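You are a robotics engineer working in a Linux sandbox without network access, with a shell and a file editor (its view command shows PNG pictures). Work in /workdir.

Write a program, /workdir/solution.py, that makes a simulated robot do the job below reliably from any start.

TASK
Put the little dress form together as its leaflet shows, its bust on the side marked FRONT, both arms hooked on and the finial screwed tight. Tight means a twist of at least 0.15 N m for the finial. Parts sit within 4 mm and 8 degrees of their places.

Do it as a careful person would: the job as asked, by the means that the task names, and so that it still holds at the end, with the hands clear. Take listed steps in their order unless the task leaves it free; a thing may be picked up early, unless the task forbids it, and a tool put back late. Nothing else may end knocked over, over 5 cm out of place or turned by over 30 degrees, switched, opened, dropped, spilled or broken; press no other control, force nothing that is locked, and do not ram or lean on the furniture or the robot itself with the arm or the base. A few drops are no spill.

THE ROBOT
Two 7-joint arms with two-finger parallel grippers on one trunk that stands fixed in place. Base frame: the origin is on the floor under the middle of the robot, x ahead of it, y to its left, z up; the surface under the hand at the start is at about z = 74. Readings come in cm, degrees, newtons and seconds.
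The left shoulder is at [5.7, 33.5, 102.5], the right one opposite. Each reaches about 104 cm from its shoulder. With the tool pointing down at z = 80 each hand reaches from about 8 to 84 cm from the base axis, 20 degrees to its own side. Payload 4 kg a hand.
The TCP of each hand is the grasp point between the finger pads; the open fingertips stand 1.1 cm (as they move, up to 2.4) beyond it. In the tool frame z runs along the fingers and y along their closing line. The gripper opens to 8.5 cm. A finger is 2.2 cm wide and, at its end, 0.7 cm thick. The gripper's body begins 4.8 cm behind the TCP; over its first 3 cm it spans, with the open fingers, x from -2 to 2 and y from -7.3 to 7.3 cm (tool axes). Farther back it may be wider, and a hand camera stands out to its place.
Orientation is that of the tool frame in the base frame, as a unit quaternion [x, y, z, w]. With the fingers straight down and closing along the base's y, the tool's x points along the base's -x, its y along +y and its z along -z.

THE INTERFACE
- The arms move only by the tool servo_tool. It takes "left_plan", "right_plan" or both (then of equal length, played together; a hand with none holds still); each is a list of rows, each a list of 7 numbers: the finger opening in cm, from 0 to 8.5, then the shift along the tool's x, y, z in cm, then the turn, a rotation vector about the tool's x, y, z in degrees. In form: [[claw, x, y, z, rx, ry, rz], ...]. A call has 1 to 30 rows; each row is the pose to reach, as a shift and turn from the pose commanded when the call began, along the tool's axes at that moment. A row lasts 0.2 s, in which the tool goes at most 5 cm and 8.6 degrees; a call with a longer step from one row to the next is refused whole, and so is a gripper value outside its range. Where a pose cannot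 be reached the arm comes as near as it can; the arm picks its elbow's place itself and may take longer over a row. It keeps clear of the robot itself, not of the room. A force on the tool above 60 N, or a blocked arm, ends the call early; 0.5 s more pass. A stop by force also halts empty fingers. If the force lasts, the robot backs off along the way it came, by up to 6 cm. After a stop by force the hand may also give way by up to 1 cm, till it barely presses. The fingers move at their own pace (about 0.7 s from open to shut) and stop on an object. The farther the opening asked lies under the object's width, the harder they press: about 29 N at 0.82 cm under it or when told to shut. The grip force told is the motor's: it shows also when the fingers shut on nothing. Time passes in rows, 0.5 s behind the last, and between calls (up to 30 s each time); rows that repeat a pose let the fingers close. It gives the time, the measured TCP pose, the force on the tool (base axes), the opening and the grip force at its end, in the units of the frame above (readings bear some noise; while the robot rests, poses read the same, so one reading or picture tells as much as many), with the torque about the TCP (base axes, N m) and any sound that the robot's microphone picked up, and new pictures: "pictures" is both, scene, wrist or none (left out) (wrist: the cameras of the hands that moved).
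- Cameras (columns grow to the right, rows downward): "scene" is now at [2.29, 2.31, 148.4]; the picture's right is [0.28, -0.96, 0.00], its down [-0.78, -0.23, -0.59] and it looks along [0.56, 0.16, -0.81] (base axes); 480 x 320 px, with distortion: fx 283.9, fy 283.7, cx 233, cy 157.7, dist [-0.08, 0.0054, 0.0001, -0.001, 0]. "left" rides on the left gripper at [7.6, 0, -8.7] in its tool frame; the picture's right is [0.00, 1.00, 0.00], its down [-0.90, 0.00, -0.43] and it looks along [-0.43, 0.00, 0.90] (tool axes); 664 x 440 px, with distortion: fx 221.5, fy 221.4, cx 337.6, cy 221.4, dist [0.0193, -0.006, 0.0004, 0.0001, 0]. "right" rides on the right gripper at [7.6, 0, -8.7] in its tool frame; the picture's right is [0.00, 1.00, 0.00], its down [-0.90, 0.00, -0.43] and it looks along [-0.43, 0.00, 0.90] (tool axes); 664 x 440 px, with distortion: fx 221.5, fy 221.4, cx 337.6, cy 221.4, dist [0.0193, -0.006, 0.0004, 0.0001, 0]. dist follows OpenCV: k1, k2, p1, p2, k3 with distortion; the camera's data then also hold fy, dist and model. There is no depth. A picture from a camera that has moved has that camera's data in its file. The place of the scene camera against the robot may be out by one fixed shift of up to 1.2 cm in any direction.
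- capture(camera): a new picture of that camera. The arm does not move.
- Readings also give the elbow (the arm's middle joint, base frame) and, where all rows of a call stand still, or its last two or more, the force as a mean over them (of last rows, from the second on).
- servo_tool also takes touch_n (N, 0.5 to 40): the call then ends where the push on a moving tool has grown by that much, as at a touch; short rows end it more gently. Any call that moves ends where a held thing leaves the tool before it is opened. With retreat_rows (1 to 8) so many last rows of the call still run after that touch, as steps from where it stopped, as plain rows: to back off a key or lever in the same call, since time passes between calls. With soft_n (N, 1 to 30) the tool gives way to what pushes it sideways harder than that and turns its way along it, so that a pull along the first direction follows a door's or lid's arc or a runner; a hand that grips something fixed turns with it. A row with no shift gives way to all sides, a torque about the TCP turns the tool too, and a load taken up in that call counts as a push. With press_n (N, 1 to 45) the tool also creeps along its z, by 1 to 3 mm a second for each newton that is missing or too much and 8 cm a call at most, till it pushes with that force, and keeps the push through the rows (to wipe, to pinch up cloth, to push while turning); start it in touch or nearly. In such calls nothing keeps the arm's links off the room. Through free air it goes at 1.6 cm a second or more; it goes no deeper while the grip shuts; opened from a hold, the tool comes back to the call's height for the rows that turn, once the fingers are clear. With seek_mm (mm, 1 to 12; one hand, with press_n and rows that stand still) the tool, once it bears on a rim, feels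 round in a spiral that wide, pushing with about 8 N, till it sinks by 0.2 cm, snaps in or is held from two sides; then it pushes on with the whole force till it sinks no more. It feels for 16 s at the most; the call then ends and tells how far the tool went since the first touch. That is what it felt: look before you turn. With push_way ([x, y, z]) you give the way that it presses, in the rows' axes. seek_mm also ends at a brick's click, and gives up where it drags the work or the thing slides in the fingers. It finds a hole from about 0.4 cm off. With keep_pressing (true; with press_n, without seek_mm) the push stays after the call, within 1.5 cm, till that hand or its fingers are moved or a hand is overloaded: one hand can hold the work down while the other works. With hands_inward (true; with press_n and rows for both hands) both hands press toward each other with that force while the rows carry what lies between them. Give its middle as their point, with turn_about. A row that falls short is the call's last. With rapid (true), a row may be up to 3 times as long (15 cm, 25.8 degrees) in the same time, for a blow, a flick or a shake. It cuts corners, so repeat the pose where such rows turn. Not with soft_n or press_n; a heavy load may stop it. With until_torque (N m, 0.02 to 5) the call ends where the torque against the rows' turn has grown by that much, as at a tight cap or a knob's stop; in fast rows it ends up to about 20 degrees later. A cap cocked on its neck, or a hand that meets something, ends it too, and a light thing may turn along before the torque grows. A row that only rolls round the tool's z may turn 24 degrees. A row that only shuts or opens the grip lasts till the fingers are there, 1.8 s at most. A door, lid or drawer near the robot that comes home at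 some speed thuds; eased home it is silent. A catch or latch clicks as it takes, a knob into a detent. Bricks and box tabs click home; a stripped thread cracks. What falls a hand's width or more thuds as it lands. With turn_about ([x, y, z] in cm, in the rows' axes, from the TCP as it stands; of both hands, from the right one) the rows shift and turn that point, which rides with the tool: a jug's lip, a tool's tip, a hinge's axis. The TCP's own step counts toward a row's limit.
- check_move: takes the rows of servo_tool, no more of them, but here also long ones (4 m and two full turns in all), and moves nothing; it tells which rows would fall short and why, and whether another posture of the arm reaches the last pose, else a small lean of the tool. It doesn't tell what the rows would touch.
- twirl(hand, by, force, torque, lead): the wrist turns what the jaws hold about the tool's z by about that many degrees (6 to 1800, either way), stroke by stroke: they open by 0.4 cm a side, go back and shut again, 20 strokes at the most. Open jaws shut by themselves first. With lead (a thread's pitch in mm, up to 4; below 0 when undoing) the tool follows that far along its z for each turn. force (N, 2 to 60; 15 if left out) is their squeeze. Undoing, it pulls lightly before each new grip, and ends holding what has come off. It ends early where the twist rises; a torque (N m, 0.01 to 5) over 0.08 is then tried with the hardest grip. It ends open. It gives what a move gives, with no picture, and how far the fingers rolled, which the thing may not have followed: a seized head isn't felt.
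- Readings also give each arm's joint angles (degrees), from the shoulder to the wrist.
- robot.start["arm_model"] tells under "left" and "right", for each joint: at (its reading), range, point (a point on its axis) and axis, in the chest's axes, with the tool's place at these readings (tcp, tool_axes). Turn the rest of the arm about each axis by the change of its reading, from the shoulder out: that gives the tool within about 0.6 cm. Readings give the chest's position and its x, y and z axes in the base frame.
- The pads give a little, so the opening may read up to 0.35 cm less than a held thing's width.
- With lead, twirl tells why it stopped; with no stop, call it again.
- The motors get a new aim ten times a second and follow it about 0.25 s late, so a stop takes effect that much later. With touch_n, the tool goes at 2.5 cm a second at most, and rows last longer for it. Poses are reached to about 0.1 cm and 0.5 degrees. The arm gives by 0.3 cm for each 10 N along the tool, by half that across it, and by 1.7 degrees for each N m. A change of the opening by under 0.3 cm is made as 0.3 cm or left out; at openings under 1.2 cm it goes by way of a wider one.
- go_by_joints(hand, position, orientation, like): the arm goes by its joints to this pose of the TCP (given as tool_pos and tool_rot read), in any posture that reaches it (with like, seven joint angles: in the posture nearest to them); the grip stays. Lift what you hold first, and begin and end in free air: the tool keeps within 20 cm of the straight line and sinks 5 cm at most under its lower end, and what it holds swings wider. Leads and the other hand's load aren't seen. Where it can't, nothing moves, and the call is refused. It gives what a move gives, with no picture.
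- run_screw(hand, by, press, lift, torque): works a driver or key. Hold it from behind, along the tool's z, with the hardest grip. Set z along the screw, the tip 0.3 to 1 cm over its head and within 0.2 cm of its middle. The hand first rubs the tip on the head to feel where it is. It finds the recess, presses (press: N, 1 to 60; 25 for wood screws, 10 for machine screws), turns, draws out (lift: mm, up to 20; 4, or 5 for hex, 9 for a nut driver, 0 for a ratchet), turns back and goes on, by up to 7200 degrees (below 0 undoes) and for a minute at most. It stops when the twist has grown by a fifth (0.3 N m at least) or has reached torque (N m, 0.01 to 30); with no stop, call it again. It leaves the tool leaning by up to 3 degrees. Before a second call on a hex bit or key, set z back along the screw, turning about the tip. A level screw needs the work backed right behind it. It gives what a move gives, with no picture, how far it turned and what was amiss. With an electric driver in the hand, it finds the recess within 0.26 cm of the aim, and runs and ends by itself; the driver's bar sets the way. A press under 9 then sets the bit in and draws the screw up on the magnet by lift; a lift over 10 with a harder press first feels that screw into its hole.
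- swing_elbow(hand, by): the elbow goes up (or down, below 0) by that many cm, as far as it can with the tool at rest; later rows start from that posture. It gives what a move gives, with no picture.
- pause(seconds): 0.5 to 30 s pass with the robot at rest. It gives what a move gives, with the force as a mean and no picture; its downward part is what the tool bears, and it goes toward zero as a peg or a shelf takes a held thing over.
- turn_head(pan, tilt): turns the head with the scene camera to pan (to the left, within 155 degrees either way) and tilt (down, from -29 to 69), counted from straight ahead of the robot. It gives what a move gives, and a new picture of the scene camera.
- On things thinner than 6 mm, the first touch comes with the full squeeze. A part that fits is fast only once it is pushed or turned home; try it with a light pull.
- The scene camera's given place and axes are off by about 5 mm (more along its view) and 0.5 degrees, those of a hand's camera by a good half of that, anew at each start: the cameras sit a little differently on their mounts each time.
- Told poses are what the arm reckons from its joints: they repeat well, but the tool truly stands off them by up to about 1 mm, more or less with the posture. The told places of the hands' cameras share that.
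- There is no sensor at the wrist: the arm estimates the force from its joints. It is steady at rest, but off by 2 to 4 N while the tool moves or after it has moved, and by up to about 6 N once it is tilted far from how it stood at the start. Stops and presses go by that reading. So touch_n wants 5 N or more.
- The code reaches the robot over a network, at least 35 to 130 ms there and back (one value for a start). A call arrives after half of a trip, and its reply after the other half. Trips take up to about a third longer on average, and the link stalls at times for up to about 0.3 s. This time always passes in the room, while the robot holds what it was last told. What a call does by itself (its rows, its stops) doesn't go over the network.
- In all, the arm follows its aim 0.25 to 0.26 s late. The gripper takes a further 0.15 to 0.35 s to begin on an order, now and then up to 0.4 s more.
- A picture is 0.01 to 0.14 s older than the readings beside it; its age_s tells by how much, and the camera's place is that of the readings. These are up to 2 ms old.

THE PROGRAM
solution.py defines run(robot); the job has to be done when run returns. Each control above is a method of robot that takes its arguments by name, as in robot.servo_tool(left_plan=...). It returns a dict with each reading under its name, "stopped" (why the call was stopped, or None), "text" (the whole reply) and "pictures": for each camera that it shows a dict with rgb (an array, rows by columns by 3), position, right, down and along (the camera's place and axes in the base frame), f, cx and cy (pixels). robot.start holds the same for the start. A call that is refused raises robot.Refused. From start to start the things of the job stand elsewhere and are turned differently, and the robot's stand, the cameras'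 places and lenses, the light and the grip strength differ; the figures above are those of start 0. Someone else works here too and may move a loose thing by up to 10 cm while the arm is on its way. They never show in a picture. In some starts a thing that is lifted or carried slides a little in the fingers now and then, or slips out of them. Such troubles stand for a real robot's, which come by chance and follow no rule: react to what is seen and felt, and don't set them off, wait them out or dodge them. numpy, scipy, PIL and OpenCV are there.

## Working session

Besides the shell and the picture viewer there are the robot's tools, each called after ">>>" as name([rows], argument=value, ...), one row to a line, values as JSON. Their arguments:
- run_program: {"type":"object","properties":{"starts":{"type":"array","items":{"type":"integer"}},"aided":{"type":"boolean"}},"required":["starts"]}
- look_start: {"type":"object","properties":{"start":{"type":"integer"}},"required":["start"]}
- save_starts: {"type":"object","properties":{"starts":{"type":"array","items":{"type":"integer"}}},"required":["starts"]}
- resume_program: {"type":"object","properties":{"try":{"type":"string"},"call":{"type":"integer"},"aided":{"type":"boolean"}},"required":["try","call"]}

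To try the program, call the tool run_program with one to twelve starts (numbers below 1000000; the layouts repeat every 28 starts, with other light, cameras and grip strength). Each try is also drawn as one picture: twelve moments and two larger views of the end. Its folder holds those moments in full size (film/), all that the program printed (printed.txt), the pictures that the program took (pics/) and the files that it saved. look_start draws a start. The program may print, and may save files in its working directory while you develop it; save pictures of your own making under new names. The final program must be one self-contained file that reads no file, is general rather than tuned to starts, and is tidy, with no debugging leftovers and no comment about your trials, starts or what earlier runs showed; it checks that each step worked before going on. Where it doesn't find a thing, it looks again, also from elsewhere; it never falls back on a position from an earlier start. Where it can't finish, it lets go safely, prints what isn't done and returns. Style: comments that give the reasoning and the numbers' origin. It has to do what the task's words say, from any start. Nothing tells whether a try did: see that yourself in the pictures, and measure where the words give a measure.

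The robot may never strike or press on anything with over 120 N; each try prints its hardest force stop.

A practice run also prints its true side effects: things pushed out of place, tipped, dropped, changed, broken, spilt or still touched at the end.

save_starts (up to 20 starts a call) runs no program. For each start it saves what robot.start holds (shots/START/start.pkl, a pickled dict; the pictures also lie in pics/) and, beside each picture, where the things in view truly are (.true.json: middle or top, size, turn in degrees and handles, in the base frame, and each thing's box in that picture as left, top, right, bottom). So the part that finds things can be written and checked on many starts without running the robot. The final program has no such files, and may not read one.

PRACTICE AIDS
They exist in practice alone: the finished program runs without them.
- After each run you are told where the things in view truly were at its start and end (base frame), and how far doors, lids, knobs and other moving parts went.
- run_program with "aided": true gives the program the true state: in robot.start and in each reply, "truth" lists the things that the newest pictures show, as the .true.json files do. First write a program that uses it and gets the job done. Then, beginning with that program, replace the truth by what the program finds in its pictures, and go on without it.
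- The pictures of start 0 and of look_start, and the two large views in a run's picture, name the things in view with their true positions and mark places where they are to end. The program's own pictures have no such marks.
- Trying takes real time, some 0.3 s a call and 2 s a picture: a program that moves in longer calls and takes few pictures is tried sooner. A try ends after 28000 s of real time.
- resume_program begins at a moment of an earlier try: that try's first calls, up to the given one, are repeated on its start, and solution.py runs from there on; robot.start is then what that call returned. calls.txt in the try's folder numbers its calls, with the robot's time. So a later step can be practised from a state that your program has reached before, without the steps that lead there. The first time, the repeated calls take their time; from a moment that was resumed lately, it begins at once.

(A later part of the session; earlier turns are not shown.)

```bash
cd /workdir; cat src/24_survey.py src/50_eyes.py
```

```text
# ---------------------------------------------------------------- finding things on the table

CELL = 0.4
GRID_X, GRID_Y = np.arange(26, 100, CELL), np.arange(-76, 72, CELL)
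PART_LEVELS = (0.6, 1.5, 2.2, 3.8, 5.5, 7.4)        # heights over the table at which shapes are compared
LEVELS = (0.0, *PART_LEVELS, 10, 13, 16, 20)


class Hull:
    """What the views show of the space over the table, level by level.

    A place is empty if any view sees the table's colour through it. `full` is 1 elsewhere,
    `looks[material]` tells how much a place looks like that material in the views that see it.
    """

    def __init__(self, views, table, screens=()):
        self.table = table
        x, y = np.meshgrid(GRID_X, GRID_Y, indexing="ij")
        self.places = np.stack([np.stack([x, y, np.full_like(x, table + h)], -1) for h in LEVELS])
        shape = self.places.shape[:3]
        self.full, self.count, looks = np.ones(shape), np.zeros(shape), np.zeros((4, *shape))
        for view in views:
            relative = cv2.GaussianBlur(view.rgb, (0, 0), 0.8) / view.cloth
            layers = np.dstack([resemblance(relative, m) for m in (FABRIC, WOOD, BRASS, STEEL, CLOTH)])
            layers[..., 4] = cv2.erode(cv2.GaussianBlur(layers[..., 4], (0, 0), 0.7), np.ones((2, 2)))
            pixels, inside = view.project(self.places)
            column, row = np.round(pixels[inside]).astype(int).T
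            inside[inside] = free = ~covered(view, [*view.hides, *screens], 4)[row, column]
            values = layers[row[free], column[free]]
            self.full[inside] = np.minimum(self.full[inside], 1 - values[:, 4])
            looks[:, inside] += values[:, :4].T
            self.count[inside] += 1
        self.looks = looks / np.maximum(self.count, 1)

    def near(self, solid, pose, margin):
        """The cells over which a solid lies, or comes within `margin` of."""
        mask = np.ones(self.full.shape[1:], bool)
        i, j = np.round((put(pose, solid.skin)[:, :2] - (GRID_X[0], GRID_Y[0])) / CELL).astype(int).T
        mask[i.clip(0, len(GRID_X) - 1), j.clip(0, len(GRID_Y) - 1)] = False
        return ndimage.distance_transform_edt(mask) * CELL <= margin

    def matches(self, kind, down, allowed, taken):
        """The likeliest poses of a part that rests one way up, with its middle over `allowed` cells.

        A pose scores for cells inside the shape that are full and of the right material, and
        loses for full cells just around it. Cells that are `taken` by other parts do neither.
        """
        solid, found = SHAPES[kind], []
        rows, columns = (np.flatnonzero(allowed.any(axis)) for axis in (1, 0))
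        if not len(rows):
            return []
        half = int(solid.radius / CELL) + 5
        window = np.s_[max(0, rows[0] - half):rows[-1] + half, max(0, columns[0] - half):columns[-1] + half]
        span = np.arange(-half, half + 1) * CELL
        full = (self.full * (self.count > 0) * ~taken)[(slice(None), *window)].astype(np.float32)
        rest, pairs, inner, outer = resting(kind, down), [], 0, 0
        for level, h in enumerate(PART_LEVELS, 1):
            points = put(inv(rest), np.array(list(itertools.product(span, span, [h]))))
            distance = solid.distance(points).reshape(len(span), -1)
            if distance.min() > 0:
                continue
            for material in set(solid.materials) - {DARK}:
                inside = solid.distance(points, material=material).reshape(distance.shape) <= 0.05
                if inside.any():
                    pairs.append((full[level] * (0.3 + 0.7 * self.looks[material, level][window]), inside, True))
                    inner += inside.sum()
            around = (ndimage.distance_transform_edt(distance > 0.05) * CELL - 1.0) ** 2 < 0.25
            pairs.append((full[level], around, False))
            outer += around.sum()
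        period = 360 if down != STANDING else SYMMETRY[kind] or 1
        for yaw in np.arange(0, period, 4 if kind == "pole" else 12):
            spin = cv2.getRotationMatrix2D((half, half), float(yaw), 1.0)
            score = sum(cv2.filter2D(image.astype(np.float32), -1,
                                     cv2.warpAffine(mask.astype(np.float32), spin, mask.shape), borderType=0)
                        / (inner if inside else -1.6 * outer) for image, mask, inside in pairs)
            score = np.where(allowed[window], score, -1)
            for _ in range(2):
                i, j = np.unravel_index(score.argmax(), score.shape)
                place = self.places[0][window][i, j]
                found.append((float(score[i, j]), shift(*place) @ turn(z=yaw) @ rest))
                score[max(0, i - 6):i + 7, max(0, j - 6):j + 7] = -1
        best = []
        for score, pose in sorted(found, key=lambda f: -f[0]):
            if score > 0.15 and len(best) < 6 and all(
                    np.linalg.norm(put(pose, solid.middle) - put(p, solid.middle)) > 2 or gap(pose, p)[1] > 40
                    for _, p in best):
                best.append((score, pose))
        return best


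def covered(view, things, margin):
    """The pixels that these solids cover, or come within `margin` px of."""
    mask = np.zeros(view.rgb.shape[:2], np.uint8)
    for solid, pose in things:
        for corners in solid.corners:
            seen = put(inv(view.pose) @ pose, corners)
            if (seen[:, 2] > 0.3).sum() > 2:
                flat = seen[:, :2] / np.maximum(seen[:, 2:], 0.3)
                pixels = flat * view.focus + view.centre        # the lens bends by less than the margin
                cv2.fillConvexPoly(mask, cv2.convexHull(np.round(pixels).astype(np.int32)), 1)
    return cv2.dilate(mask, np.ones((2 * margin + 1,) * 2, np.uint8)) > 0


def best_views(views, point, count):
    """The views that show a place largest and clear of the hands."""
    def remoteness(view):
        pixel, inside = view.project(point[None], border=12)
        if not inside[0] or view.cast(view.to_flat(pixel), view.hides)[0][0] < np.inf:
            return np.inf
        sight = point - view.pose[:3, 3]
        return np.linalg.norm(sight) / (0.5 + max(0, -unit(sight)[2]))
    return [view for view in sorted(views, key=remoteness)[:count] if remoteness(view) < np.inf]


def propped(solid, pose, table):
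    """Fits that are free to turn any way, from poses near a rest that have one side raised by 1.6 or 3.6 cm."""
    middle = shift(*put(pose, solid.middle))
    for head in range(0, 360, 30):
        tilt = np.degrees(np.arctan2(3.6 if head % 60 else 1.6, solid.radius))
        tipped = middle @ turn(*put(turn(z=head), (tilt, 0, 0))) @ inv(middle) @ pose
        tipped = shift(z=table - put(tipped, solid.points)[:, 2].min()) @ tipped
        yield Fit(solid, tipped, shift(*put(tipped, solid.middle)), (1, 1, 0.5, 15, 15, 15))


def search(kind, solid, hull, views, allowed, others, may_have_fallen=False):
    """The best pose of a part among the hull's matches, or None if none is borne out by its edges."""
    taken = np.zeros_like(allowed)
    for other in others:
        taken |= hull.near(*other, 0.3)
    fallen = FALLEN.get(kind, ()) if may_have_fallen or kind == "pole" else ()
    matches = [(score, pose, 0.04 * (down in fallen)) for down in (*RESTS[kind], *fallen)
               for score, pose in hull.matches(kind, down, allowed & ~taken, taken)]
    tried = []      # (what speaks for it besides its edges, fit, views)
    for score, pose, doubt in matches:
        seeing = best_views(views, put(pose, solid.middle), 3)
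        if seeing and score > 0.6 * max(match[0] for match in matches):
            fit = on_table(kind, pose, solid=solid)
            adjust([fit], seeing, (6, 4, 3, 2), others)
            tried.append((0.5 * score - doubt, fit, seeing))
    tried.sort(key=lambda entry: -entry[0] - entry[1].support)
    found = [(merit + fit.support, fit.pose) for merit, fit, _ in tried if fit.support > 0.45]
    # If no rest fits well, it may lean on something. A free fit has it easier, so more is asked of it.
    for merit, near, seeing in tried[:3] if may_have_fallen and tried and tried[0][1].support < 0.65 else ():
        for fit in propped(solid, near.pose, hull.table):
            adjust([fit], seeing, (10, 7, 5, 3, 2), others)
            support = fit.support - 0.12 - 0.15 * abs(put(fit.pose, solid.points)[:, 2].min() - hull.table)
            if support > 0.45:
                found.append((merit + support, fit.pose))
    return facing(kind, solid, max(found, key=lambda entry: entry[0])[1], views, others) if found else None


class Room:
    """The table's height and bounds, and whatever stands on it that is not of the kit."""

    LEAFLET_SLOPE = np.radians(55)      # the leaflets lean back at 52 degrees to the table

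    def __init__(self, hull):
        self.table = hull.table
        blocked = ndimage.median_filter(hull.full[0], (9, 1)) > 0.5
        columns = blocked[(GRID_X > 35) & (GRID_X < 72)].mean(0)
        self.left = min(GRID_Y[(columns > 0.9) & (GRID_Y > 30)], default=GRID_Y[-1])
        # The free table ends at `back`, for each y. What juts out of a leaflet's foot for less than
        # 12 cm is a part that stands close to it. A leaflet counts 2 cm wider on each side.
        back = GRID_X[-1] - CELL * np.logical_and.accumulate(blocked[::-1]).sum(0)
        self.back = ndimage.minimum_filter1d(ndimage.grey_closing(back.clip(78), 31), 11)
        self.cells = (GRID_X[:, None] > 30) & (GRID_X[:, None] < np.minimum(self.back, 94)) & (GRID_Y < self.left - 1.5)
        self.clutter = np.zeros((0, 3))

    def note_clutter(self, hull, parts):
        """Keeps what is full in the hull and is no known part, as points to stay clear of.

        No part is sought there later on, so that none of those things is taken for one.
        """
        strange = self.cells & (GRID_X[:, None] < self.back - 0.8)
        for solid, pose in parts:
            strange &= ~hull.near(solid, pose, 1.7)
        self.cells &= ~ndimage.binary_opening((hull.full[0] > 0.6) & strange, np.ones((5, 5)))
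        full = np.logical_and.accumulate(hull.full[1:] > 0.6, axis=0) & strange
        full &= ndimage.binary_opening(full[0], np.ones((3, 3)))
        rim = full & ~ndimage.binary_erosion(full, np.ones((3, 5, 5)), border_value=0)
        rim[:, ::2] = rim[:, :, ::2] = False
        points = hull.places[1:][rim]
        self.clutter = np.vstack([points, points + 0.7 * UP])

    def distance(self, points):
        """Of each point: the distance from the table, and from the wall and the leaflets."""
        x, y, z = np.moveaxis(points, -1, 0)
        slope = self.LEAFLET_SLOPE
        behind = (np.interp(y, GRID_Y, self.back) - x) * np.sin(slope) + (z - self.table) * np.cos(slope)
        return z - self.table, np.minimum(behind, self.left - y)


# ---------------------------------------------------------------- keeping track of the parts

TABLE = 74.0
# Where the left hand looks from, as (x, y, z, head, tilt, flip); the right hand mirrors them. The
# hand turns by half a turn on the way, which tells a camera's errors from a part's place.
STATIONS = [(50, 20, 102, 90, 0, False), (67, 27, 100, 0, 25, True), (66, 6, 98, 0, 30, True),
            (52, 8, 96, 180, 0, False)]
SHIFTS = [(0, 0, 0), (3, -5, 2), (-9, 16, 3), (6, 12, 0)]       # of those places, from one round to the next


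class Moved(Trouble):
    """Something is not where it was last seen."""


class Missing(Trouble):
    """Something has been looked for, and is not found."""


class Watch(Rig):
    """Finds the parts, and looks at them again whenever it matters."""

    astray = False      # the form has been moved, and is not found again yet
    rounds = 0          # how often the table has been looked over

    def loads(self):
        return [pair for hand in self.hands.values() for pair in hand.carried()]

    def holder(self, thing):
        return next((hand for hand in self.hands.values() if hand.load is thing), None)

    def lost(self):
        return [thing for thing in self.things.values() if thing.pose is None and not self.holder(thing)]

    def sweep(self, hand, stations):
        """Pictures from high over the table. A station gives way to the form and the other hand."""
        views, side = [], hand.chain.side
        self.grip(hand, OPEN)
        for x, y, z, head, tilt, flip in stations:
            points = self.obstacles(beside=hand)
            poses = (placed(lean(side * head, tilt, flip), (x - back, side * (y + out), z + rise))
                     for back, out, rise in ((0, 0, 0), (0, 0, 6), (0, 8, 4), (8, 4, 6), (8, 14, 6), (16, 8, 6)))
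            pose = next((p for p in poses if self.hand_clearance([p], OPEN, points)[0] > 2.9
                         and self.posture_for(hand, [p], points) is not None), None)
            try:
                if pose is not None:
                    self.go_to(hand, pose)
                    self.servo(hand, [hand.aim])
                    views.append(self.look(hand))
            except Trouble as trouble:
                print(f"A viewpoint is left out: {trouble}.")
        try:
            self.park(hand)
        except Trouble as trouble:      # the pictures are good all the same
            print(f"A hand is not drawn back: {trouble}.")
        return views

    def look_over(self):
        """Pictures of the whole table by the hands that are free, from other places than the last time."""
        offset = SHIFTS[self.rounds % len(SHIFTS)]
        self.rounds += 1
        stations = [(*np.add(station[:3], offset), *station[3:]) for station in STATIONS]
        return [view for hand in self.hands.values() if not hand.load for view in self.sweep(hand, stations)]

    def look_round(self, thing):
        """Pictures of a part from close by and from all sides."""
        x, y, z = thing.middle
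        hand = self.hands["left" if y > 0 else "right"]
        hand = self.other(hand) if hand.load else hand
        stations = [(x, y * hand.chain.side, 2 * z - TABLE + 6, head, tilt, False)
                    for head, tilt in ((-75, 25), (0, 25), (75, 15), (180, 0))]
        return self.sweep(hand, stations)

    def find(self, views, hull, may_have_fallen=False):
        """Seeks all lost parts in these views, the large ones first."""
        for thing in self.lost():
            thing.pose = search(thing.kind, thing.solid, hull, views, self.room.cells, self.known() + self.loads(),
                                may_have_fallen)

    def find_form(self, views):
        """Seeks the form, which was moved, in these views."""
        x, y, _ = self.things["foot"].middle
        cells = self.room.cells & (np.hypot(GRID_X[:, None] - x, GRID_Y - y) < 14)
        pose = search("foot", self.form(), Hull(views, TABLE, self.loads()), views, cells, self.loose() + self.loads())
        self.astray = pose is None
        if pose is not None:
            self.shift_form(pose)

    def calibrate(self, views):
        """Fits both hands' cameras and the parts found so far to one another. A front is then told more surely."""
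        found = [thing for thing in self.things.values() if thing.pose is not None]
        fits = [on_table(thing.kind, thing.pose) for thing in found]
        for fit in fits:
            fit.slack[2] = 0.2
        adjust(fits, views, (4, 3, 2, 2), mounts=[hand.mount for hand in self.hands.values()])
        for thing, fit in zip(found, fits):
            thing.pose = facing(thing.kind, thing.solid, fit.pose, views, self.known(thing))

    def survey(self):
        """Maps the table and finds the parts."""
        views = [self.view_of(hand, self.robot.start["pictures"][hand.name]) for hand in self.hands.values()]
        adjust([], views, (12, 8, 5, 3), mounts=[hand.mount for hand in self.hands.values()])
        self.room = Room(Hull(views, TABLE))
        for attempt in range(len(SHIFTS) + 1):
            if attempt != 1:        # what is missed at first may show in the same views, with the cameras calibrated
                views += self.look_over()
            hull = Hull(views, TABLE)
            self.room = Room(hull)
            self.find(views, hull, may_have_fallen=attempt > 1)
            self.calibrate(views)
            if not self.lost():
                break
        self.room.note_clutter(Hull(views, TABLE), self.known())

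    def find_lost(self):
        """Looks the table over again, and gives the views. How a part lies is settled by a second, closer look."""
        with contextlib.suppress(Blocked):      # an arm that was at work would be in the way, and in the pictures
            self.untangle()
        lost, views = self.lost(), self.look_over()
        if self.astray:
            self.find_form(views)
        screens = [(t.solid, t.pose) for t in self.things.values() if t.fitted and t.pose is not None] + self.loads()
        self.find(views, Hull(views, TABLE, screens), may_have_fallen=True)
        for thing in lost:
            if thing.pose is not None and thing.kind in ("hip", "bust", "finial"):
                views += self.look_round(thing)
                thing.pose = None
                self.find(views, Hull(views, TABLE, screens), may_have_fallen=True)
        return views

    def recheck(self, view, wanted):
        """Sees whether a part, and the loose ones around it, still lie where they lay."""
        place, gone = wanted.middle, []
        for thing in self.things.values():
            if thing.pose is None or thing.fitted or np.linalg.norm(thing.middle - place) > 25:
                continue
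            fit = on_table(thing.kind, thing.pose, 0.3 if thing is wanted else 0.15)
            adjust([fit], [view], (6, 4, 2, 2) if thing is wanted else (4, 2), self.known(thing) + self.loads())
            self.note("recheck", thing, fit)
            if fit.seen > 20 and fit.support < (0.45 if thing is wanted else 0.25):
                gone.append(thing)
            elif thing is wanted:
                thing.pose = fit.pose
        for thing in gone:
            thing.pose = None
        if gone:
            raise Moved(f"no longer seen in place: {', '.join(thing.name for thing in gone)}")

    # ------------------------------------------------------------ the form, and what a hand holds

    def form(self, *but):
        """The parts fitted so far as one solid, in the foot's frame."""
        to_foot = inv(self.things["foot"].pose)
        return Solid([(material, put(to_foot @ thing.pose, corners)) for thing in self.things.values()
                      if thing.fitted and thing not in but for material, corners in thing.solid.pieces])

    def shift_form(self, pose):
        change = pose @ inv(self.things["foot"].pose)
        for thing in self.things.values():
            if thing.fitted:
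                thing.pose = clean(change @ thing.pose)

    def loose(self):
        return self.known(*[thing for thing in self.things.values() if thing.fitted])

    def in_hand(self, hand, views, others, roll=1.0):
        """A fit of the hand's load. The pads hold it across: it can slide and turn between them,
        and roll about its own z by some `roll` degrees."""
        pose = hand.tool @ hand.held
        about = hand.tool @ shift(z=fingertip(hand.gap) - 1) @ turn(y=np.degrees(np.arctan2(*hand.held[[0, 2], 2])))
        best = Fit(hand.load.solid, pose, about, [0.25, 0.12, 0.25, 1.5, 3, roll])
        adjust([best], views, (6, 4, 3, 2), others)
        # Once the part has slid, edges of the background lie nearer than its own: so start elsewhere too.
        for far, enough in ((0.4, 0.72), (0.9, 0.5), (1.6, 0.4)):
            for x, z, pitch in np.vstack([np.eye(3), -np.eye(3)]) * far if best.support < enough else ():
                fit = Fit(hand.load.solid, pose, about, [1.5 * far, 0.12, 1.5 * far, 1.5, 15 * far, roll])
                fit.change[[0, 2, 4]] = x, z, 12 * pitch
                adjust([fit], views, (16 * far, 10 * far, 3, 2), others)
                if fit.support > best.support + 0.03:
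                    best = fit
        self.note("in hand", hand.load, best)
        return best

    def check_grasp(self, hand, views):
        """Measures how the load sits in the hand. An arm is round, and rolls as the fingers shut."""
        fit = self.in_hand(hand, views, self.known(), 8.0 if hand.load.kind == "arm" and len(views) > 1 else 1.5)
        if fit.support > 0.35:
            hand.held = inv(hand.tool) @ fit.pose
        return fit.support > 0.35

    def measure(self, views, host, hand=None):
        """Measures the form, its part `host` and a hand's load in the same views.

        The cameras' errors then hardly enter into how they stand to one another. Tells whether
        the host is seen where it belongs.
        """
        foot, others = self.things["foot"], self.loose()
        whole = Fit(self.form(), foot.pose, foot.pose, (0.6, 0.6, 0.05, 0.05, 0.05, 3))
        drifts = [view.drift for view in views[1:]]
        adjust([whole], views, (8, 5, 3), others + self.loads(), drifts=drifts)
        self.note("form", foot, whole)
        if whole.support < 0.35:
            self.find_form(views)
            raise Moved("the form is no longer where it stood")
        self.shift_form(whole.pose)
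        fits = [Fit(host.solid, host.pose, host.pose, (0.1, 0.1, 0.3 if host.kind == "finial" else 0.05, 0.3, 0.3, 2))]
        if hand:
            fits.append(self.in_hand(hand, views, self.known()))
        adjust(fits, views, (5, 3, 2, 2), self.known(host), drifts=drifts)
        self.note("host", host, fits[0])
        host.pose = fits[0].pose
        if hand:
            self.note("load", hand.load, fits[1])
            if fits[1].support < 0.3:
                raise Trouble(f"the {hand.load.name} is not seen as it should sit in the hand")
            hand.held = inv(hand.tool) @ fits[1].pose
        return fits[0].support > 0.35 or fits[0].seen < 15

    def note(self, *details):
        pass
```

```bash
cd /workdir; cat dev/hooks.py dev/t_drop.py dev/t_main.py; cat dev/ed.py; cat dev/ev.sh
```

```text
# ---- development hooks (not part of the final program)
import pickle, time, os, traceback
np.set_printoptions(precision=2,suppress=True,linewidth=200)
TRUE={'square pole':'pole','hip section':'hip','waist section':'waist','bust section':'bust','padded arm':'arm','neck cap':'cap','finial':'finial','dress form foot':'foot'}
LOG=dict(views=[],fits=[],states={}); TRUTH={}
def note_truth(r):
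    T={}
    for t in r.get('truth') or []:
        if t['name'] in TRUE: T.setdefault(TRUE[t['name']],[]).append(t)
    TRUTH.update(T)
def versus(kind,pose):
    if pose is None: return 'LOST'
    m=put(pose,SHAPES[kind].middle); s=f'{m} tilt {angle(pose[:3,2],UP):.1f} yaw {heading(pose[:3,0]):.1f}'
    if kind in TRUTH:
        t=min(TRUTH[kind],key=lambda t:np.linalg.norm(m-t['centre'])); s+=f" | err {m-t['centre']} true yaw {t['yaw']} tilt {t['tilt']}"
    return s
_call=Rig.call; NCALL=[0]; T0=time.process_time()
def call(self,control,**a):
    r=_call(self,control,**a); NCALL[0]+=1; note_truth(r); self.time=r.get('time_s',getattr(self,'time',0)); self.last=r
    for h in self.hands.values():
        if h.name+'_wrist_force' in r: h.force=np.array(r[h.name+'_wrist_force'])
    if 'left_elbow' in r and self.room and self.room.left-r['left_elbow'][1]<9.4: print(f'  [{NCALL[0]}] TEXT elbow near wall',control,round(self.room.left-r['left_elbow'][1],1))
    if a.get('until_torque'): print('   grip force',[r[h+'_grasp_force'] for h in HANDS],end='')
    if r.get('stopped'): print(f'  [{NCALL[0]}] {control} stopped:',r['stopped'][:210],{h.name:h.force for h in self.hands.values()})
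    for line in r.get('text','').splitlines():
        if any(s in line for s in ('sound','heard','click','thud','crack')): print(f'  [{NCALL[0]}] TEXT',line[:200])
    return r
Rig.call=call
_view_of=Rig.view_of
def view_of(self,hand,picture):
    v=_view_of(self,hand,picture); v.id=len(LOG['views'])
    LOG['views'].append(dict(pic=dict(picture,position=v.told[:3,3].copy()),hand=hand.name,tool=hand.tool,gap=hand.gap,mount=hand.mount.copy(),call=NCALL[0],truth=dict(TRUTH),
        loads=[(h.load.kind,h.tool@h.held) for h in self.hands.values() if h.load],other=(self.other(hand).tool,self.other(hand).gap),known={t.name:t.pose for t in self.things.values()}))
    return v
Rig.view_of=view_of
QUIET=[False]
def note(self,what,thing,*d):
    if isinstance(d[0],Fit):
        f=d[0]; LOG['fits'].append(dict(what=what,name=thing.name,kind=thing.kind,pose=f.pose,view=len(LOG['views'])-1,support=f.support))
        if what!='recheck' or f.support<0.6 or f.slack[0]>0.2:
            print(f'  [{NCALL[0]}|v{len(LOG["views"])-1}] {what} {thing.name}: sup {f.support:.2f}/{f.seen} ch {f.change}',versus(thing.kind,f.pose))
    else: print(f'  [{NCALL[0]}] {what} {thing.name}:',*[np.round(x,2) if not isinstance(x,str) else x for x in d])
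Watch.note=note
def show(x):
    if isinstance(x,(Hand,Thing)): return x.name
    if isinstance(x,Grasp): return f'G(w{x.width} c{x.cost:.1f} {x.final})'
    if isinstance(x,Seat): return f'Seat({x.host.name} {heading(x.offset[:3,0]):.0f})'
    if isinstance(x,np.ndarray) and x.shape==(4,4): return f'<{x[:3,3].round(1)} head {heading(x[:3,2]):.0f} tilt {angle(x[:3,2],-UP):.0f} cam {"up" if x[2,0]>0 else "down"}>'
    return str(x)[:30]
def traced(cls,name):
    f=getattr(cls,name)
    def g(self,*a,**k):
        print(f'[{NCALL[0]} t={getattr(self,"time",0):.0f} cpu={time.process_time()-T0:.0f}] {name}',*[show(x) for x in (a[:2] if name=='go_to' else a)])
        return f(self,*a,**k)
    setattr(cls,name,g)
for _n in ('tighten','pick','put_down','hand_over','insert','find_lost','park','go_to'): traced(Fitter,_n)
def state_of(w):
    return dict(things={n:(t.pose,t.fitted) for n,t in w.things.items()},room=dict(w.room.__dict__),call=NCALL[0],
        hands={n:dict(mount=h.mount.copy(),aim=h.aim,opening=h.opening,load=h.load and h.load.name,held=h.held,width=h.width,final=h.final,joints=h.joints,tool=h.tool,gap=h.gap) for n,h in w.hands.items()})
def restore(cls,robot,start,S):
    real=getattr(robot,'start',None)
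    class Fake: pass
    f=Fake(); f.start=start; w=cls(f); w.robot=robot; w.start0=start
    for n,(p,fit) in S['things'].items(): w.things[n].pose=None if p is None else clean(p); w.things[n].fitted=fit
    w.room=Room.__new__(Room); w.room.__dict__.update(S['room'])
    for n,d in S['hands'].items():
        h=w.hands[n]; h.__dict__.update(d); h.load=d['load'] and w.things[d['load']]
    NCALL[0]=S['call']; return w
_advance=Fitter.advance
def advance(self,thing):
    LOG['states'][NCALL[0]]=state_of(self); print(f'== state {NCALL[0]}: {thing.name}')
    return _advance(self,thing)
Fitter.advance=advance
def dump(w=None):
    if w is not None and w.room: LOG['states'][NCALL[0]]=state_of(w); print('== end state',NCALL[0])
    for v in LOG['views']:
        if not isinstance(v['pic']['rgb'],bytes): v['pic']['rgb']=cv2.imencode('.png',v['pic']['rgb'])[1].tobytes()
    pickle.dump(LOG,open('log.pkl','wb'))
def begin(cls,robot,resume=None):
    if resume:
        L=pickle.load(open(f'/workdir/runs/{resume[0]}/log.pkl','rb')); LOG['start']=L['start']
        w=restore(cls,robot,L['start'],L['states'][resume[1]])
        if L.get('raw'):
            for h in w.hands.values(): h.update(robot.start); h.aim=h.tool
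        return w
    LOG['start']=dict(robot.start); note_truth(robot.start); w=cls(robot); w.survey()
    for th in w.things.values(): print(th.name,versus(th.kind,th.pose))
    print({h.name:h.mount for h in w.hands.values()},'back',w.room.back[::25].round(),'left',w.room.left,len(w.room.clutter))
    return w
# practice of the recovery: each part is let fall once, somewhere on its way
_fl=Fitter.find_lost
def find_lost(self):
    lost=self.lost(); views=_fl(self)
    for t in lost: print('   FOUND',t.name,versus(t.kind,t.pose), '' if t.pose is None else -t.pose[2,:3])
    return views
Fitter.find_lost=find_lost
RNG=[None]; DROPPED=set(); PLAN={}
def let_fall(self,hand):
    thing=hand.load; DROPPED.add(thing.name); print('   DROP',thing.name,'from',put(hand.tool@hand.held,thing.solid.middle))
    d=put(turn(z=RNG[0].uniform(0,360)),(0.5,0,0.3)); base=hand.aim; hand.opening=min(8.5,hand.width+1.6)
    rows=[[hand.opening,*six(inv(base)@shift(*(k*d))@base).tolist()] for k in (1,2,3,4,4,4,4,4,4)]
    self.call('servo_tool',pictures='none',**{hand.name+'_plan':rows}); hand.aim=hand.tool
    self.grip(hand,8.5); self.grip(hand,8.5); self.grip(hand,0); self.check_load(hand)
_leg=Fitter.leg
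def leg(self,hand,posture,halvings=2):
    _leg(self,hand,posture,halvings)
    t=hand.load
    if t and t.name not in DROPPED and t.name in PLAN:
        m=put(hand.tool@hand.held,t.solid.middle)
        if np.linalg.norm((m-self.things['foot'].middle)[:2])>2.5:
            PLAN[t.name]-=1
            if PLAN[t.name]<0: let_fall(self,hand)
Fitter.leg=leg
_lu=Fitter.line_up
def line_up(self,hand,seat):
    r=_lu(self,hand,seat)
    if hand.load.name in PLAN and hand.load.name not in DROPPED and hand.load.kind in ('cap','finial','arm') and RNG[0].random()<0.4:
        DROPPED.add(hand.load.name); print('   DROP at entry',hand.load.name); self.grip(hand,hand.width+1.2); self.move_free(hand,hand.aim@shift(z=-6)); self.grip(hand,0); self.check_load(hand)
    return r
Fitter.line_up=line_up
PATIENCE=12
def run(robot):
    w=None
    try:
        w=begin(Fitter,robot,RESUME); RNG[0]=rng=np.random.default_rng(int(1000*w.things['cap'].middle[0]))
        for n in rng.permutation(ORDER)[:NDROP]: PLAN[n]=int(rng.choice([0,0,1]))
        print('PLAN',PLAN)
        left = list(itertools.dropwhile(lambda name: w.done(w.things[name]) or fit_part(w, w.things[name]), ORDER[:UPTO]))
        print('LEFT',left)
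        if UPTO==8: clear_hands(w)
        print('END t',w.time,'cpu',time.process_time()-T0)
    except Exception: traceback.print_exc(file=__import__('sys').stdout)
    finally: dump(w)
_fl=Fitter.find_lost
def find_lost(self):
    lost=self.lost(); views=_fl(self)
    for t in lost: print('   FOUND',t.name,versus(t.kind,t.pose), '' if t.pose is None else -t.pose[2,:3])
    return views
Fitter.find_lost=find_lost
def run(robot):
    w=None
    try:
        w=begin(Fitter,robot,RESUME)
        left = list(itertools.dropwhile(lambda name: w.done(w.things[name]) or fit_part(w, w.things[name]), ORDER[:UPTO]))
        print('LEFT',left)
        if UPTO==8: clear_hands(w)
        print('END t',w.time,'cpu',time.process_time()-T0)
    except Exception: traceback.print_exc(file=__import__('sys').stdout)
    finally: dump(w)
def sub(p,a,b):
    p='/workdir/'+p; s=open(p).read(); assert s.count(a)>=1,(p,a); open(p,'w').write(s.replace(a,b))
#!/bin/bash
# ev.sh RUN... : the events of these runs
for d in "$@"; do for r in /workdir/runs/$d*; do echo "--- $(basename $r)"; grep "Trouble\|stopped\|TEXT\|left out\|On the form\|TOPPLED\|FOUND\|no topple\|LEFT\|Error\|Not done\|not drawn" $(ls $r/dev.txt $r/printed.txt 2>/dev/null | head -1) | grep -v "changed by as much" | cut -c1-${W:-165} | uniq -c | sed 's/^ *1 //' | head -${N:-30}; done; done
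```

```bash
cd /workdir; cat src/22_fit.py | sed -n 95,139p; cat dev/fake.py; cat dev/mc3.py; grep -n "FALLEN\|GRID_X\|\.final\b" src/*.py dev/*.py | cut -c1-150
```

```text
def on_table(kind, pose, loose=1.0, solid=None):
    """A fit for a part on the table. Long parts may lie rolled, or with an end on something."""
    solid = solid or SHAPES[kind]
    middle = put(pose, solid.middle)
    spin = 12 * loose if SYMMETRY[kind] else 0.01
    if abs(pose[2, 2]) > 0.95:
        return Fit(solid, pose, shift(*middle), [loose, loose, 0.05, 0.05, 0.05, spin])
    about = shift(*middle) @ turn(z=heading(pose[:3, 2]))
    roll, pitch = {"pole": (0.5, 1.5), "arm": (3, 1.5), "finial": (0.01, 6)}.get(kind, (3, 4))
    return Fit(solid, pose, about, [loose, loose, 0.2 * loose, roll, pitch, 12 * loose])


def front_missed(solid, pose, views, others):
    """In how many views the front of a part is missing: they show what would be there if it faced the other way."""
    mirrored, missed = put(turn(z=180), solid.skin), 0.0
    front = solid.skin[np.any([(solid.distance(solid.skin, material=m) < 0.01)
                               & (solid.distance(mirrored, material=m) > 0.2) for m in set(solid.materials)], axis=0)]
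    for view in views:
        pixels, inside = view.project(put(pose, front))
        flat = view.to_flat(pixels)
        _, own, index = view.cast(flat, [(solid, pose), *others, *view.hides])
        instead = view.cast(flat, [(solid, pose @ turn(z=180)), *others])[1]
        instead[instead < 0] = CLOTH
        telling = inside & (index == 0) & (own != instead)
        missed += resemblance(view.sample(view.rgb, pixels[telling])[:, None] / view.cloth, instead[telling]).sum()
    return missed / len(front)


def better_reversed(solid, pose, views, others):
    """By how much more the edges and the colours bear out a part with a front if it is taken to face the other way."""
    merits = []
    for spin in (0, 180):
        fit = Fit(solid, pose @ turn(z=spin), pose, (0.15, 0.15, 0.1, 1, 1, 2))
        adjust([fit], views, (4, 3, 2), others)
        merits.append(fit.support - 0.1 * front_missed(solid, fit.pose, views, others))
    return merits[1] - merits[0]


def facing(kind, solid, pose, views, others):
    """The pose of a part, turned round if it stands and its front is seen on the other side."""
    reverse = kind in FRONTED and pose[2, 2] > 0.95 and better_reversed(solid, pose, views, others) > 0
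    return pose @ turn(z=180) if reverse else pose


# planner test without the simulator: python3 dev/fake.py seed0 seed1 [move] ; layout = seed % 28
import os; os.environ['OMP_NUM_THREADS']=os.environ['OPENBLAS_NUM_THREADS']='1'
exec(open('dev/lib.py').read()); exec(open('dev/hooks.py').read())
import json,io,contextlib
cv2.setNumThreads(1)
if not os.path.exists('dev/room.pkl'):
    L=pickle.load(open('runs/020_start16/log.pkl','rb')); pickle.dump(L['states'][32]['room'],open('dev/room.pkl','wb'))
ROOM=pickle.load(open('dev/room.pkl','rb'))
class FakeRobot:
    class Refused(Exception): pass
    def __init__(s,start):
        s.start=start; s.ch={h:Chain(start,h) for h in HANDS}; s.q={h:np.array(start[h+'_joint angles'],float) for h in HANDS}
        s.aim={h:s.ch[h].forward(s.q[h])[0][0] for h in HANDS}; s.gap={h:8.5 for h in HANDS}; s.stop={h:0 for h in HANDS}; s.t=0; s.watch=None
    def reply(s):
        r=dict(stopped=None,time_s=s.t,text='')
        for h in HANDS:
            p=s.ch[h].forward(s.q[h])[0][0]
            r.update({h+'_tool_pos':p[:3,3],h+'_tool_rot':Rotation.from_matrix(p[:3,:3]).as_quat(),h+'_joint angles':s.q[h].copy(),h+'_grip_width':s.gap[h],h+'_wrist_force':[0,0,0],h+'_wrist_torque':[0,0,0],h+'_grasp_force':0})
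        return r
    def servo_tool(s,pictures=None,**k):
        for h in HANDS:
            rows=k.get(h+'_plan')
            if not rows: continue
            base=s.aim[h]; prev=np.zeros(6); path=[]
            assert len(rows)<=30
            for row in rows:
                d,a=gap(from_six(prev),from_six(row[1:])); prev=row[1:]
                if d>5 or a>8.6: raise s.Refused(f'long row {d:.1f} {a:.1f}')
                s.aim[h]=base@from_six(row[1:]); s.gap[h]=max(row[0],s.stop[h])
                q=s.ch[h].solve(s.aim[h],s.q[h],10)[0][0]; s.q[h]=q.clip(s.ch[h].low,s.ch[h].high); path.append(s.q[h])
            if s.gap[h]>s.stop[h]+0.1: s.stop[h]=0
            s.t+=0.2*len(rows)+0.8
        return s.reply()
    def go_by_joints(s,hand,position,orientation,like):
        s.t+=1+np.abs(s.q[hand]-like).max()/15; s.q[hand]=np.array(like); s.aim[hand]=s.ch[hand].forward(like)[0][0]
        return s.reply()
better_reversed=lambda *a:-1
def layout(n,rng,move):
    T={}
    for f in glob.glob(f'shots/{n%28}/pics/*.true.json'):
        t=json.load(open(f))
        for x in (t if isinstance(t,list) else t['things']):
            if x['name'] in TRUE: T[(TRUE[x['name']],*x['centre'])]=x
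    P={}; arms=0
    for (kind,*c),x in T.items():
        name=kind
        if kind=='arm': arms+=1; name=f'arm {arms}'
        if kind in ('pole','arm'):
            rest=resting(kind,RESTS[kind][rng.integers(len(RESTS[kind]))]); rest=turn(z=x['yaw']+90-heading(rest[:3,2]))@rest
            P[name]=shift(c[0],c[1],74)@rest
            if kind=='pole' and x['tilt']<94: P[name]=shift(*c)@turn(z=x['yaw']+90)@turn(y=x['tilt'])@shift(z=-POLE_TOP/2)
        else: P[name]=shift(c[0],c[1],74)@turn(z=x['yaw']-90)@resting(kind,STANDING)
    return P
def back_of(s,n):
    f=f'dev/back_{n}.npy'
    if not os.path.exists(f):
        vs=[_view_of(s,h,s.robot.start['pictures'][h.name]) for h in s.hands.values()]; adjust([],vs,(12,8,5,3),mounts=[h.mount for h in s.hands.values()])
        np.save(f,Room(Hull(vs,74.0)).back)
    return np.load(f)
class Fake(Fitter):
    def __init__(s,n,move):
        s.rng=np.random.default_rng(n); s.moving=move; s.n=n
        Fitter.__init__(s,FakeRobot(pickle.load(open(f'shots/{n%28}/start.pkl','rb'))))
        for name,p in layout(n,s.rng,move).items(): s.things[name].pose=p
        d=s.things['foot'].pose[:3,3]-(68.5,0,74); s.room=Room.__new__(Room); s.room.__dict__.update(ROOM)
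        s.room.clutter=ROOM['clutter']+d; s.room.back=back_of(s,n%28); s.room.left+=d[1]; s.hidden={}; s.moved=set()
        for h in s.hands.values(): s.park(h)
    def look(s,hand): s.robot.t+=0.2
    def recheck(s,view,thing):
        if thing.name not in s.moved and s.rng.random()<s.moving:
            for _ in range(200):
                a=s.rng.uniform(0,360); m=thing.middle; p=shift(*put(turn(z=a),(s.rng.uniform(4,10),0,0)))@shift(*m)@turn(z=s.rng.uniform(-20,20))@shift(*-m)@thing.pose
                sk=put(p,thing.solid.skin)
                if cKDTree(s.obstacles(thing)).query(sk)[0].min()>1 and s.room.distance(sk)[1].min()>1 and sk[:,0].min()>30: break
            s.moved.add(thing.name); s.hidden[thing.name]=p; thing.pose=None; raise Moved(f'(moved {thing.name} to {put(p,thing.solid.middle)})')
        s.moved.add(thing.name)
    def find_lost(s):
        if SWEEP:
            with contextlib.suppress(Blocked): s.untangle()
            print(' views',len(s.look_over()))
        for n in list(s.hidden):
            s.things[n].pose=s.hidden.pop(n)
            if SWEEP and n in ("hip", "bust", "finial"): print(' close views',n,len(s.look_round(s.things[n])))
    def check_grasp(s,*a): return True
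    def measure(s,*a): return True
    def close_on(s,hand,grasp): s.robot.stop[hand.name]=grasp.width-0.1; return Fitter.close_on(s,hand,grasp)
    def press_home(s,hand,way): s.move_free(hand,shift(*way)@hand.aim); return 0
    def start_thread(s,hand,way): Fitter.start_thread(s,hand,way); return 0
    def run_down(s,hand,grasp,seat):
        s.things['finial'].pose=shift(z=-THREAD+0.01)@s.things['finial'].pose; s.move_free(hand,shift(z=-THREAD+0.01)@hand.aim); Fitter.run_down(s,hand,grasp,seat); return [0.3]
    def note(s,*a): pass
    def travel(s,hand,joints,alone=False):
        S=state_of(s)
        try: Fitter.travel(s,hand,joints,alone)
        except Trouble:
            if not hasattr(s,'dumped'): s.dumped=1; pickle.dump((s.robot.start,state_of(s),hand.name,joints),open(f'/tmp/way_{s.n}.pkl','wb'))
            raise
    def advance(s,thing):
        S=state_of(s)
        try: Fitter.advance(s,thing)
        except Moved: raise
        except Trouble:
            if not hasattr(s,'dumped2'): s.dumped2=1; pickle.dump((s.robot.start,S,thing.name),open(f'/tmp/adv_{s.n}.pkl','wb'))
            raise
SWEEP=True; PATIENCE=9
def trial(n,move):
    out=io.StringIO(); t=time.process_time(); NCALL[0]=0; LOG['states'].clear()
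    with contextlib.redirect_stdout(out):
        try:
            w=Fake(n,move); left=list(itertools.dropwhile(lambda name: fit_part(w,w.things[name]),ORDER)); clear_hands(w)
        except Exception: traceback.print_exc(file=out); left='CRASH'
    s=out.getvalue(); open(f'/tmp/fake_{n}.txt','w').write(s)
    tr=[l for l in s.splitlines() if not l.startswith(('[','==',' '))]
    print(n,'LEFT' if left else 'ok',left[:1] if left else '',f'cpu {time.process_time()-t:.0f} t {w.robot.t:.0f} put {s.count("put_down")} ho {s.count("hand_over")}',*dict.fromkeys(tr),flush=True)
    return w
if __name__=='__main__' and len(sys.argv)>1:
    for n in eval(sys.argv[1]): trial(n,float(sys.argv[2]))
# parts fallen near the form: python3 dev/mc3.py "seeds" "[(name,down)]" rmin rmax
import sys; A2=sys.argv[1:]; sys.argv=sys.argv[:1]
exec(open('dev/mc.py').read())
PATIENCE=12; SWEEP=False
def near_form(w,name,rng,down):
    th=w.things[name]; c=w.things['foot'].middle
    for _ in range(500):
        a=rng.uniform(0,360); r=rng.uniform(float(A2[2]),float(A2[3]))
        p=shift(c[0],c[1],74)@shift(*put(turn(z=a),(r,0,0)))@turn(z=rng.uniform(0,360))@resting(th.kind,down); sk=put(p,th.solid.skin)
        if cKDTree(w.obstacles(th)).query(sk)[0].min()>0.4 and w.room.distance(sk)[1].min()>0.5: return p
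for name,down in eval(A2[1]):
    bad=0; N=0; T=time.process_time(); puts=[]
    for n in eval(A2[0]):
        w=stage(n,name); thing=w.things[name]; rng=np.random.default_rng(n); p=thing.pose=near_form(w,name,rng,down); N+=1
        def find_lost(w=w,thing=thing): thing.pose=w.was
        w.find_lost=find_lost
        cp=w.choose_pick
        def choose_pick(t,w=w,cp=cp): w.was=t.pose; return cp(t)
        w.choose_pick=choose_pick
        out=io.StringIO(); w.tight=True
        with contextlib.redirect_stdout(out): ok=fit_part(w,thing)
        s=out.getvalue(); open(f'/tmp/mc3_{name}{down[-1]}_{n}.txt','w').write(s); puts.append(s.count('put_down'))
        if not ok:
            bad+=1; print('  ',name,n,put(p,thing.solid.middle).round(1),'z head',round(heading(p[:3,2])),'foot',w.things['foot'].middle[:2].round(1),*dict.fromkeys(l for l in s.splitlines() if l.startswith('Trouble')),flush=True)
    print(name,down,bad,'of',N,'puts',puts,f'{time.process_time()-T:.0f}s',flush=True)
src/14_kit.py:79:FALLEN = {"hip": [(1, 0, 0.11), (0, 1, 0.05), (0, 0, 1)], "waist": [(1, 0, 0)], "pole": [(1, 1, 0.1)],
src/14_kit.py:88:    downs, spins = FALLEN.get(kind, ()) if fallen else RESTS[kind], range(0, 360, SYMMETRY[kind] or 180)
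src/24_survey.py:4:GRID_X, GRID_Y = np.arange(26, 100, CELL), np.arange(-76, 72, CELL)
src/24_survey.py:18:        x, y = np.meshgrid(GRID_X, GRID_Y, indexing="ij")
src/24_survey.py:38:        i, j = np.round((put(pose, solid.skin)[:, :2] - (GRID_X[0], GRID_Y[0])) / CELL).astype(int).T
src/24_survey.py:39:        mask[i.clip(0, len(GRID_X) - 1), j.clip(0, len(GRID_Y) - 1)] = False
src/24_survey.py:130:    fallen = FALLEN.get(kind, ()) if may_have_fallen or kind == "pole" else ()
src/24_survey.py:160:        columns = blocked[(GRID_X > 35) & (GRID_X < 72)].mean(0)
src/24_survey.py:164:        back = GRID_X[-1] - CELL * np.logical_and.accumulate(blocked[::-1]).sum(0)
src/24_survey.py:166:        self.cells = (GRID_X[:, None] > 30) & (GRID_X[:, None] < np.minimum(self.back, 94)) & (GRID_Y < self.left - 1.5)
src/24_survey.py:174:        strange = self.cells & (GRID_X[:, None] < self.back - 0.8)
src/40_rig.py:26:        self.final = False              # and whether the grasp is meant for fitting it
src/50_eyes.py:82:        cells = self.room.cells & (np.hypot(GRID_X[:, None] - x, GRID_Y - y) < 14)
src/60_plan.py:136:            best = grasp.final and self.choose_seat(hand, thing, grasp.tool, grasp.width)
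src/60_plan.py:143:        styles = {g.cost: g for g in GRASPS["finial"] if g.final}.values()
src/60_plan.py:188:        finals = [index for index, grasp in enumerate(GRASPS[thing.kind]) if grasp.final]
src/60_plan.py:231:            if not theirs.final or seating(taker, index) == np.inf:
src/70_work.py:25:        hand.load, hand.held, hand.width, hand.final, thing.pose = thing, held, hand.gap, final, None
src/70_work.py:59:        self.take_charge(hand, thing, inv(at) @ thing.pose, grasp.final)
src/70_work.py:94:        self.take_charge(taker, thing, inv(taker.tool) @ part, grasp.final)
src/70_work.py:315:        if best := hand.final and self.choose_seat(hand, thing, grasp.tool, grasp.width):
dev/hooks.py:46:    if isinstance(x,Grasp): return f'G(w{x.width} c{x.cost:.1f} {x.final})'
dev/hooks.py:59:        hands={n:dict(mount=h.mount.copy(),aim=h.aim,opening=h.opening,load=h.load and h.load.name,held=h.held,width=h.width,final=h.f
dev/mc4.py:20:        try: h,g=w.choose_pick(thing); res.append('F' if g.final else 's' if g.play!=0.35 else 'd')
dev/t_topple.py:25:                downs=FALLEN[thing.kind][:1 if name=='hip' else 2]
```

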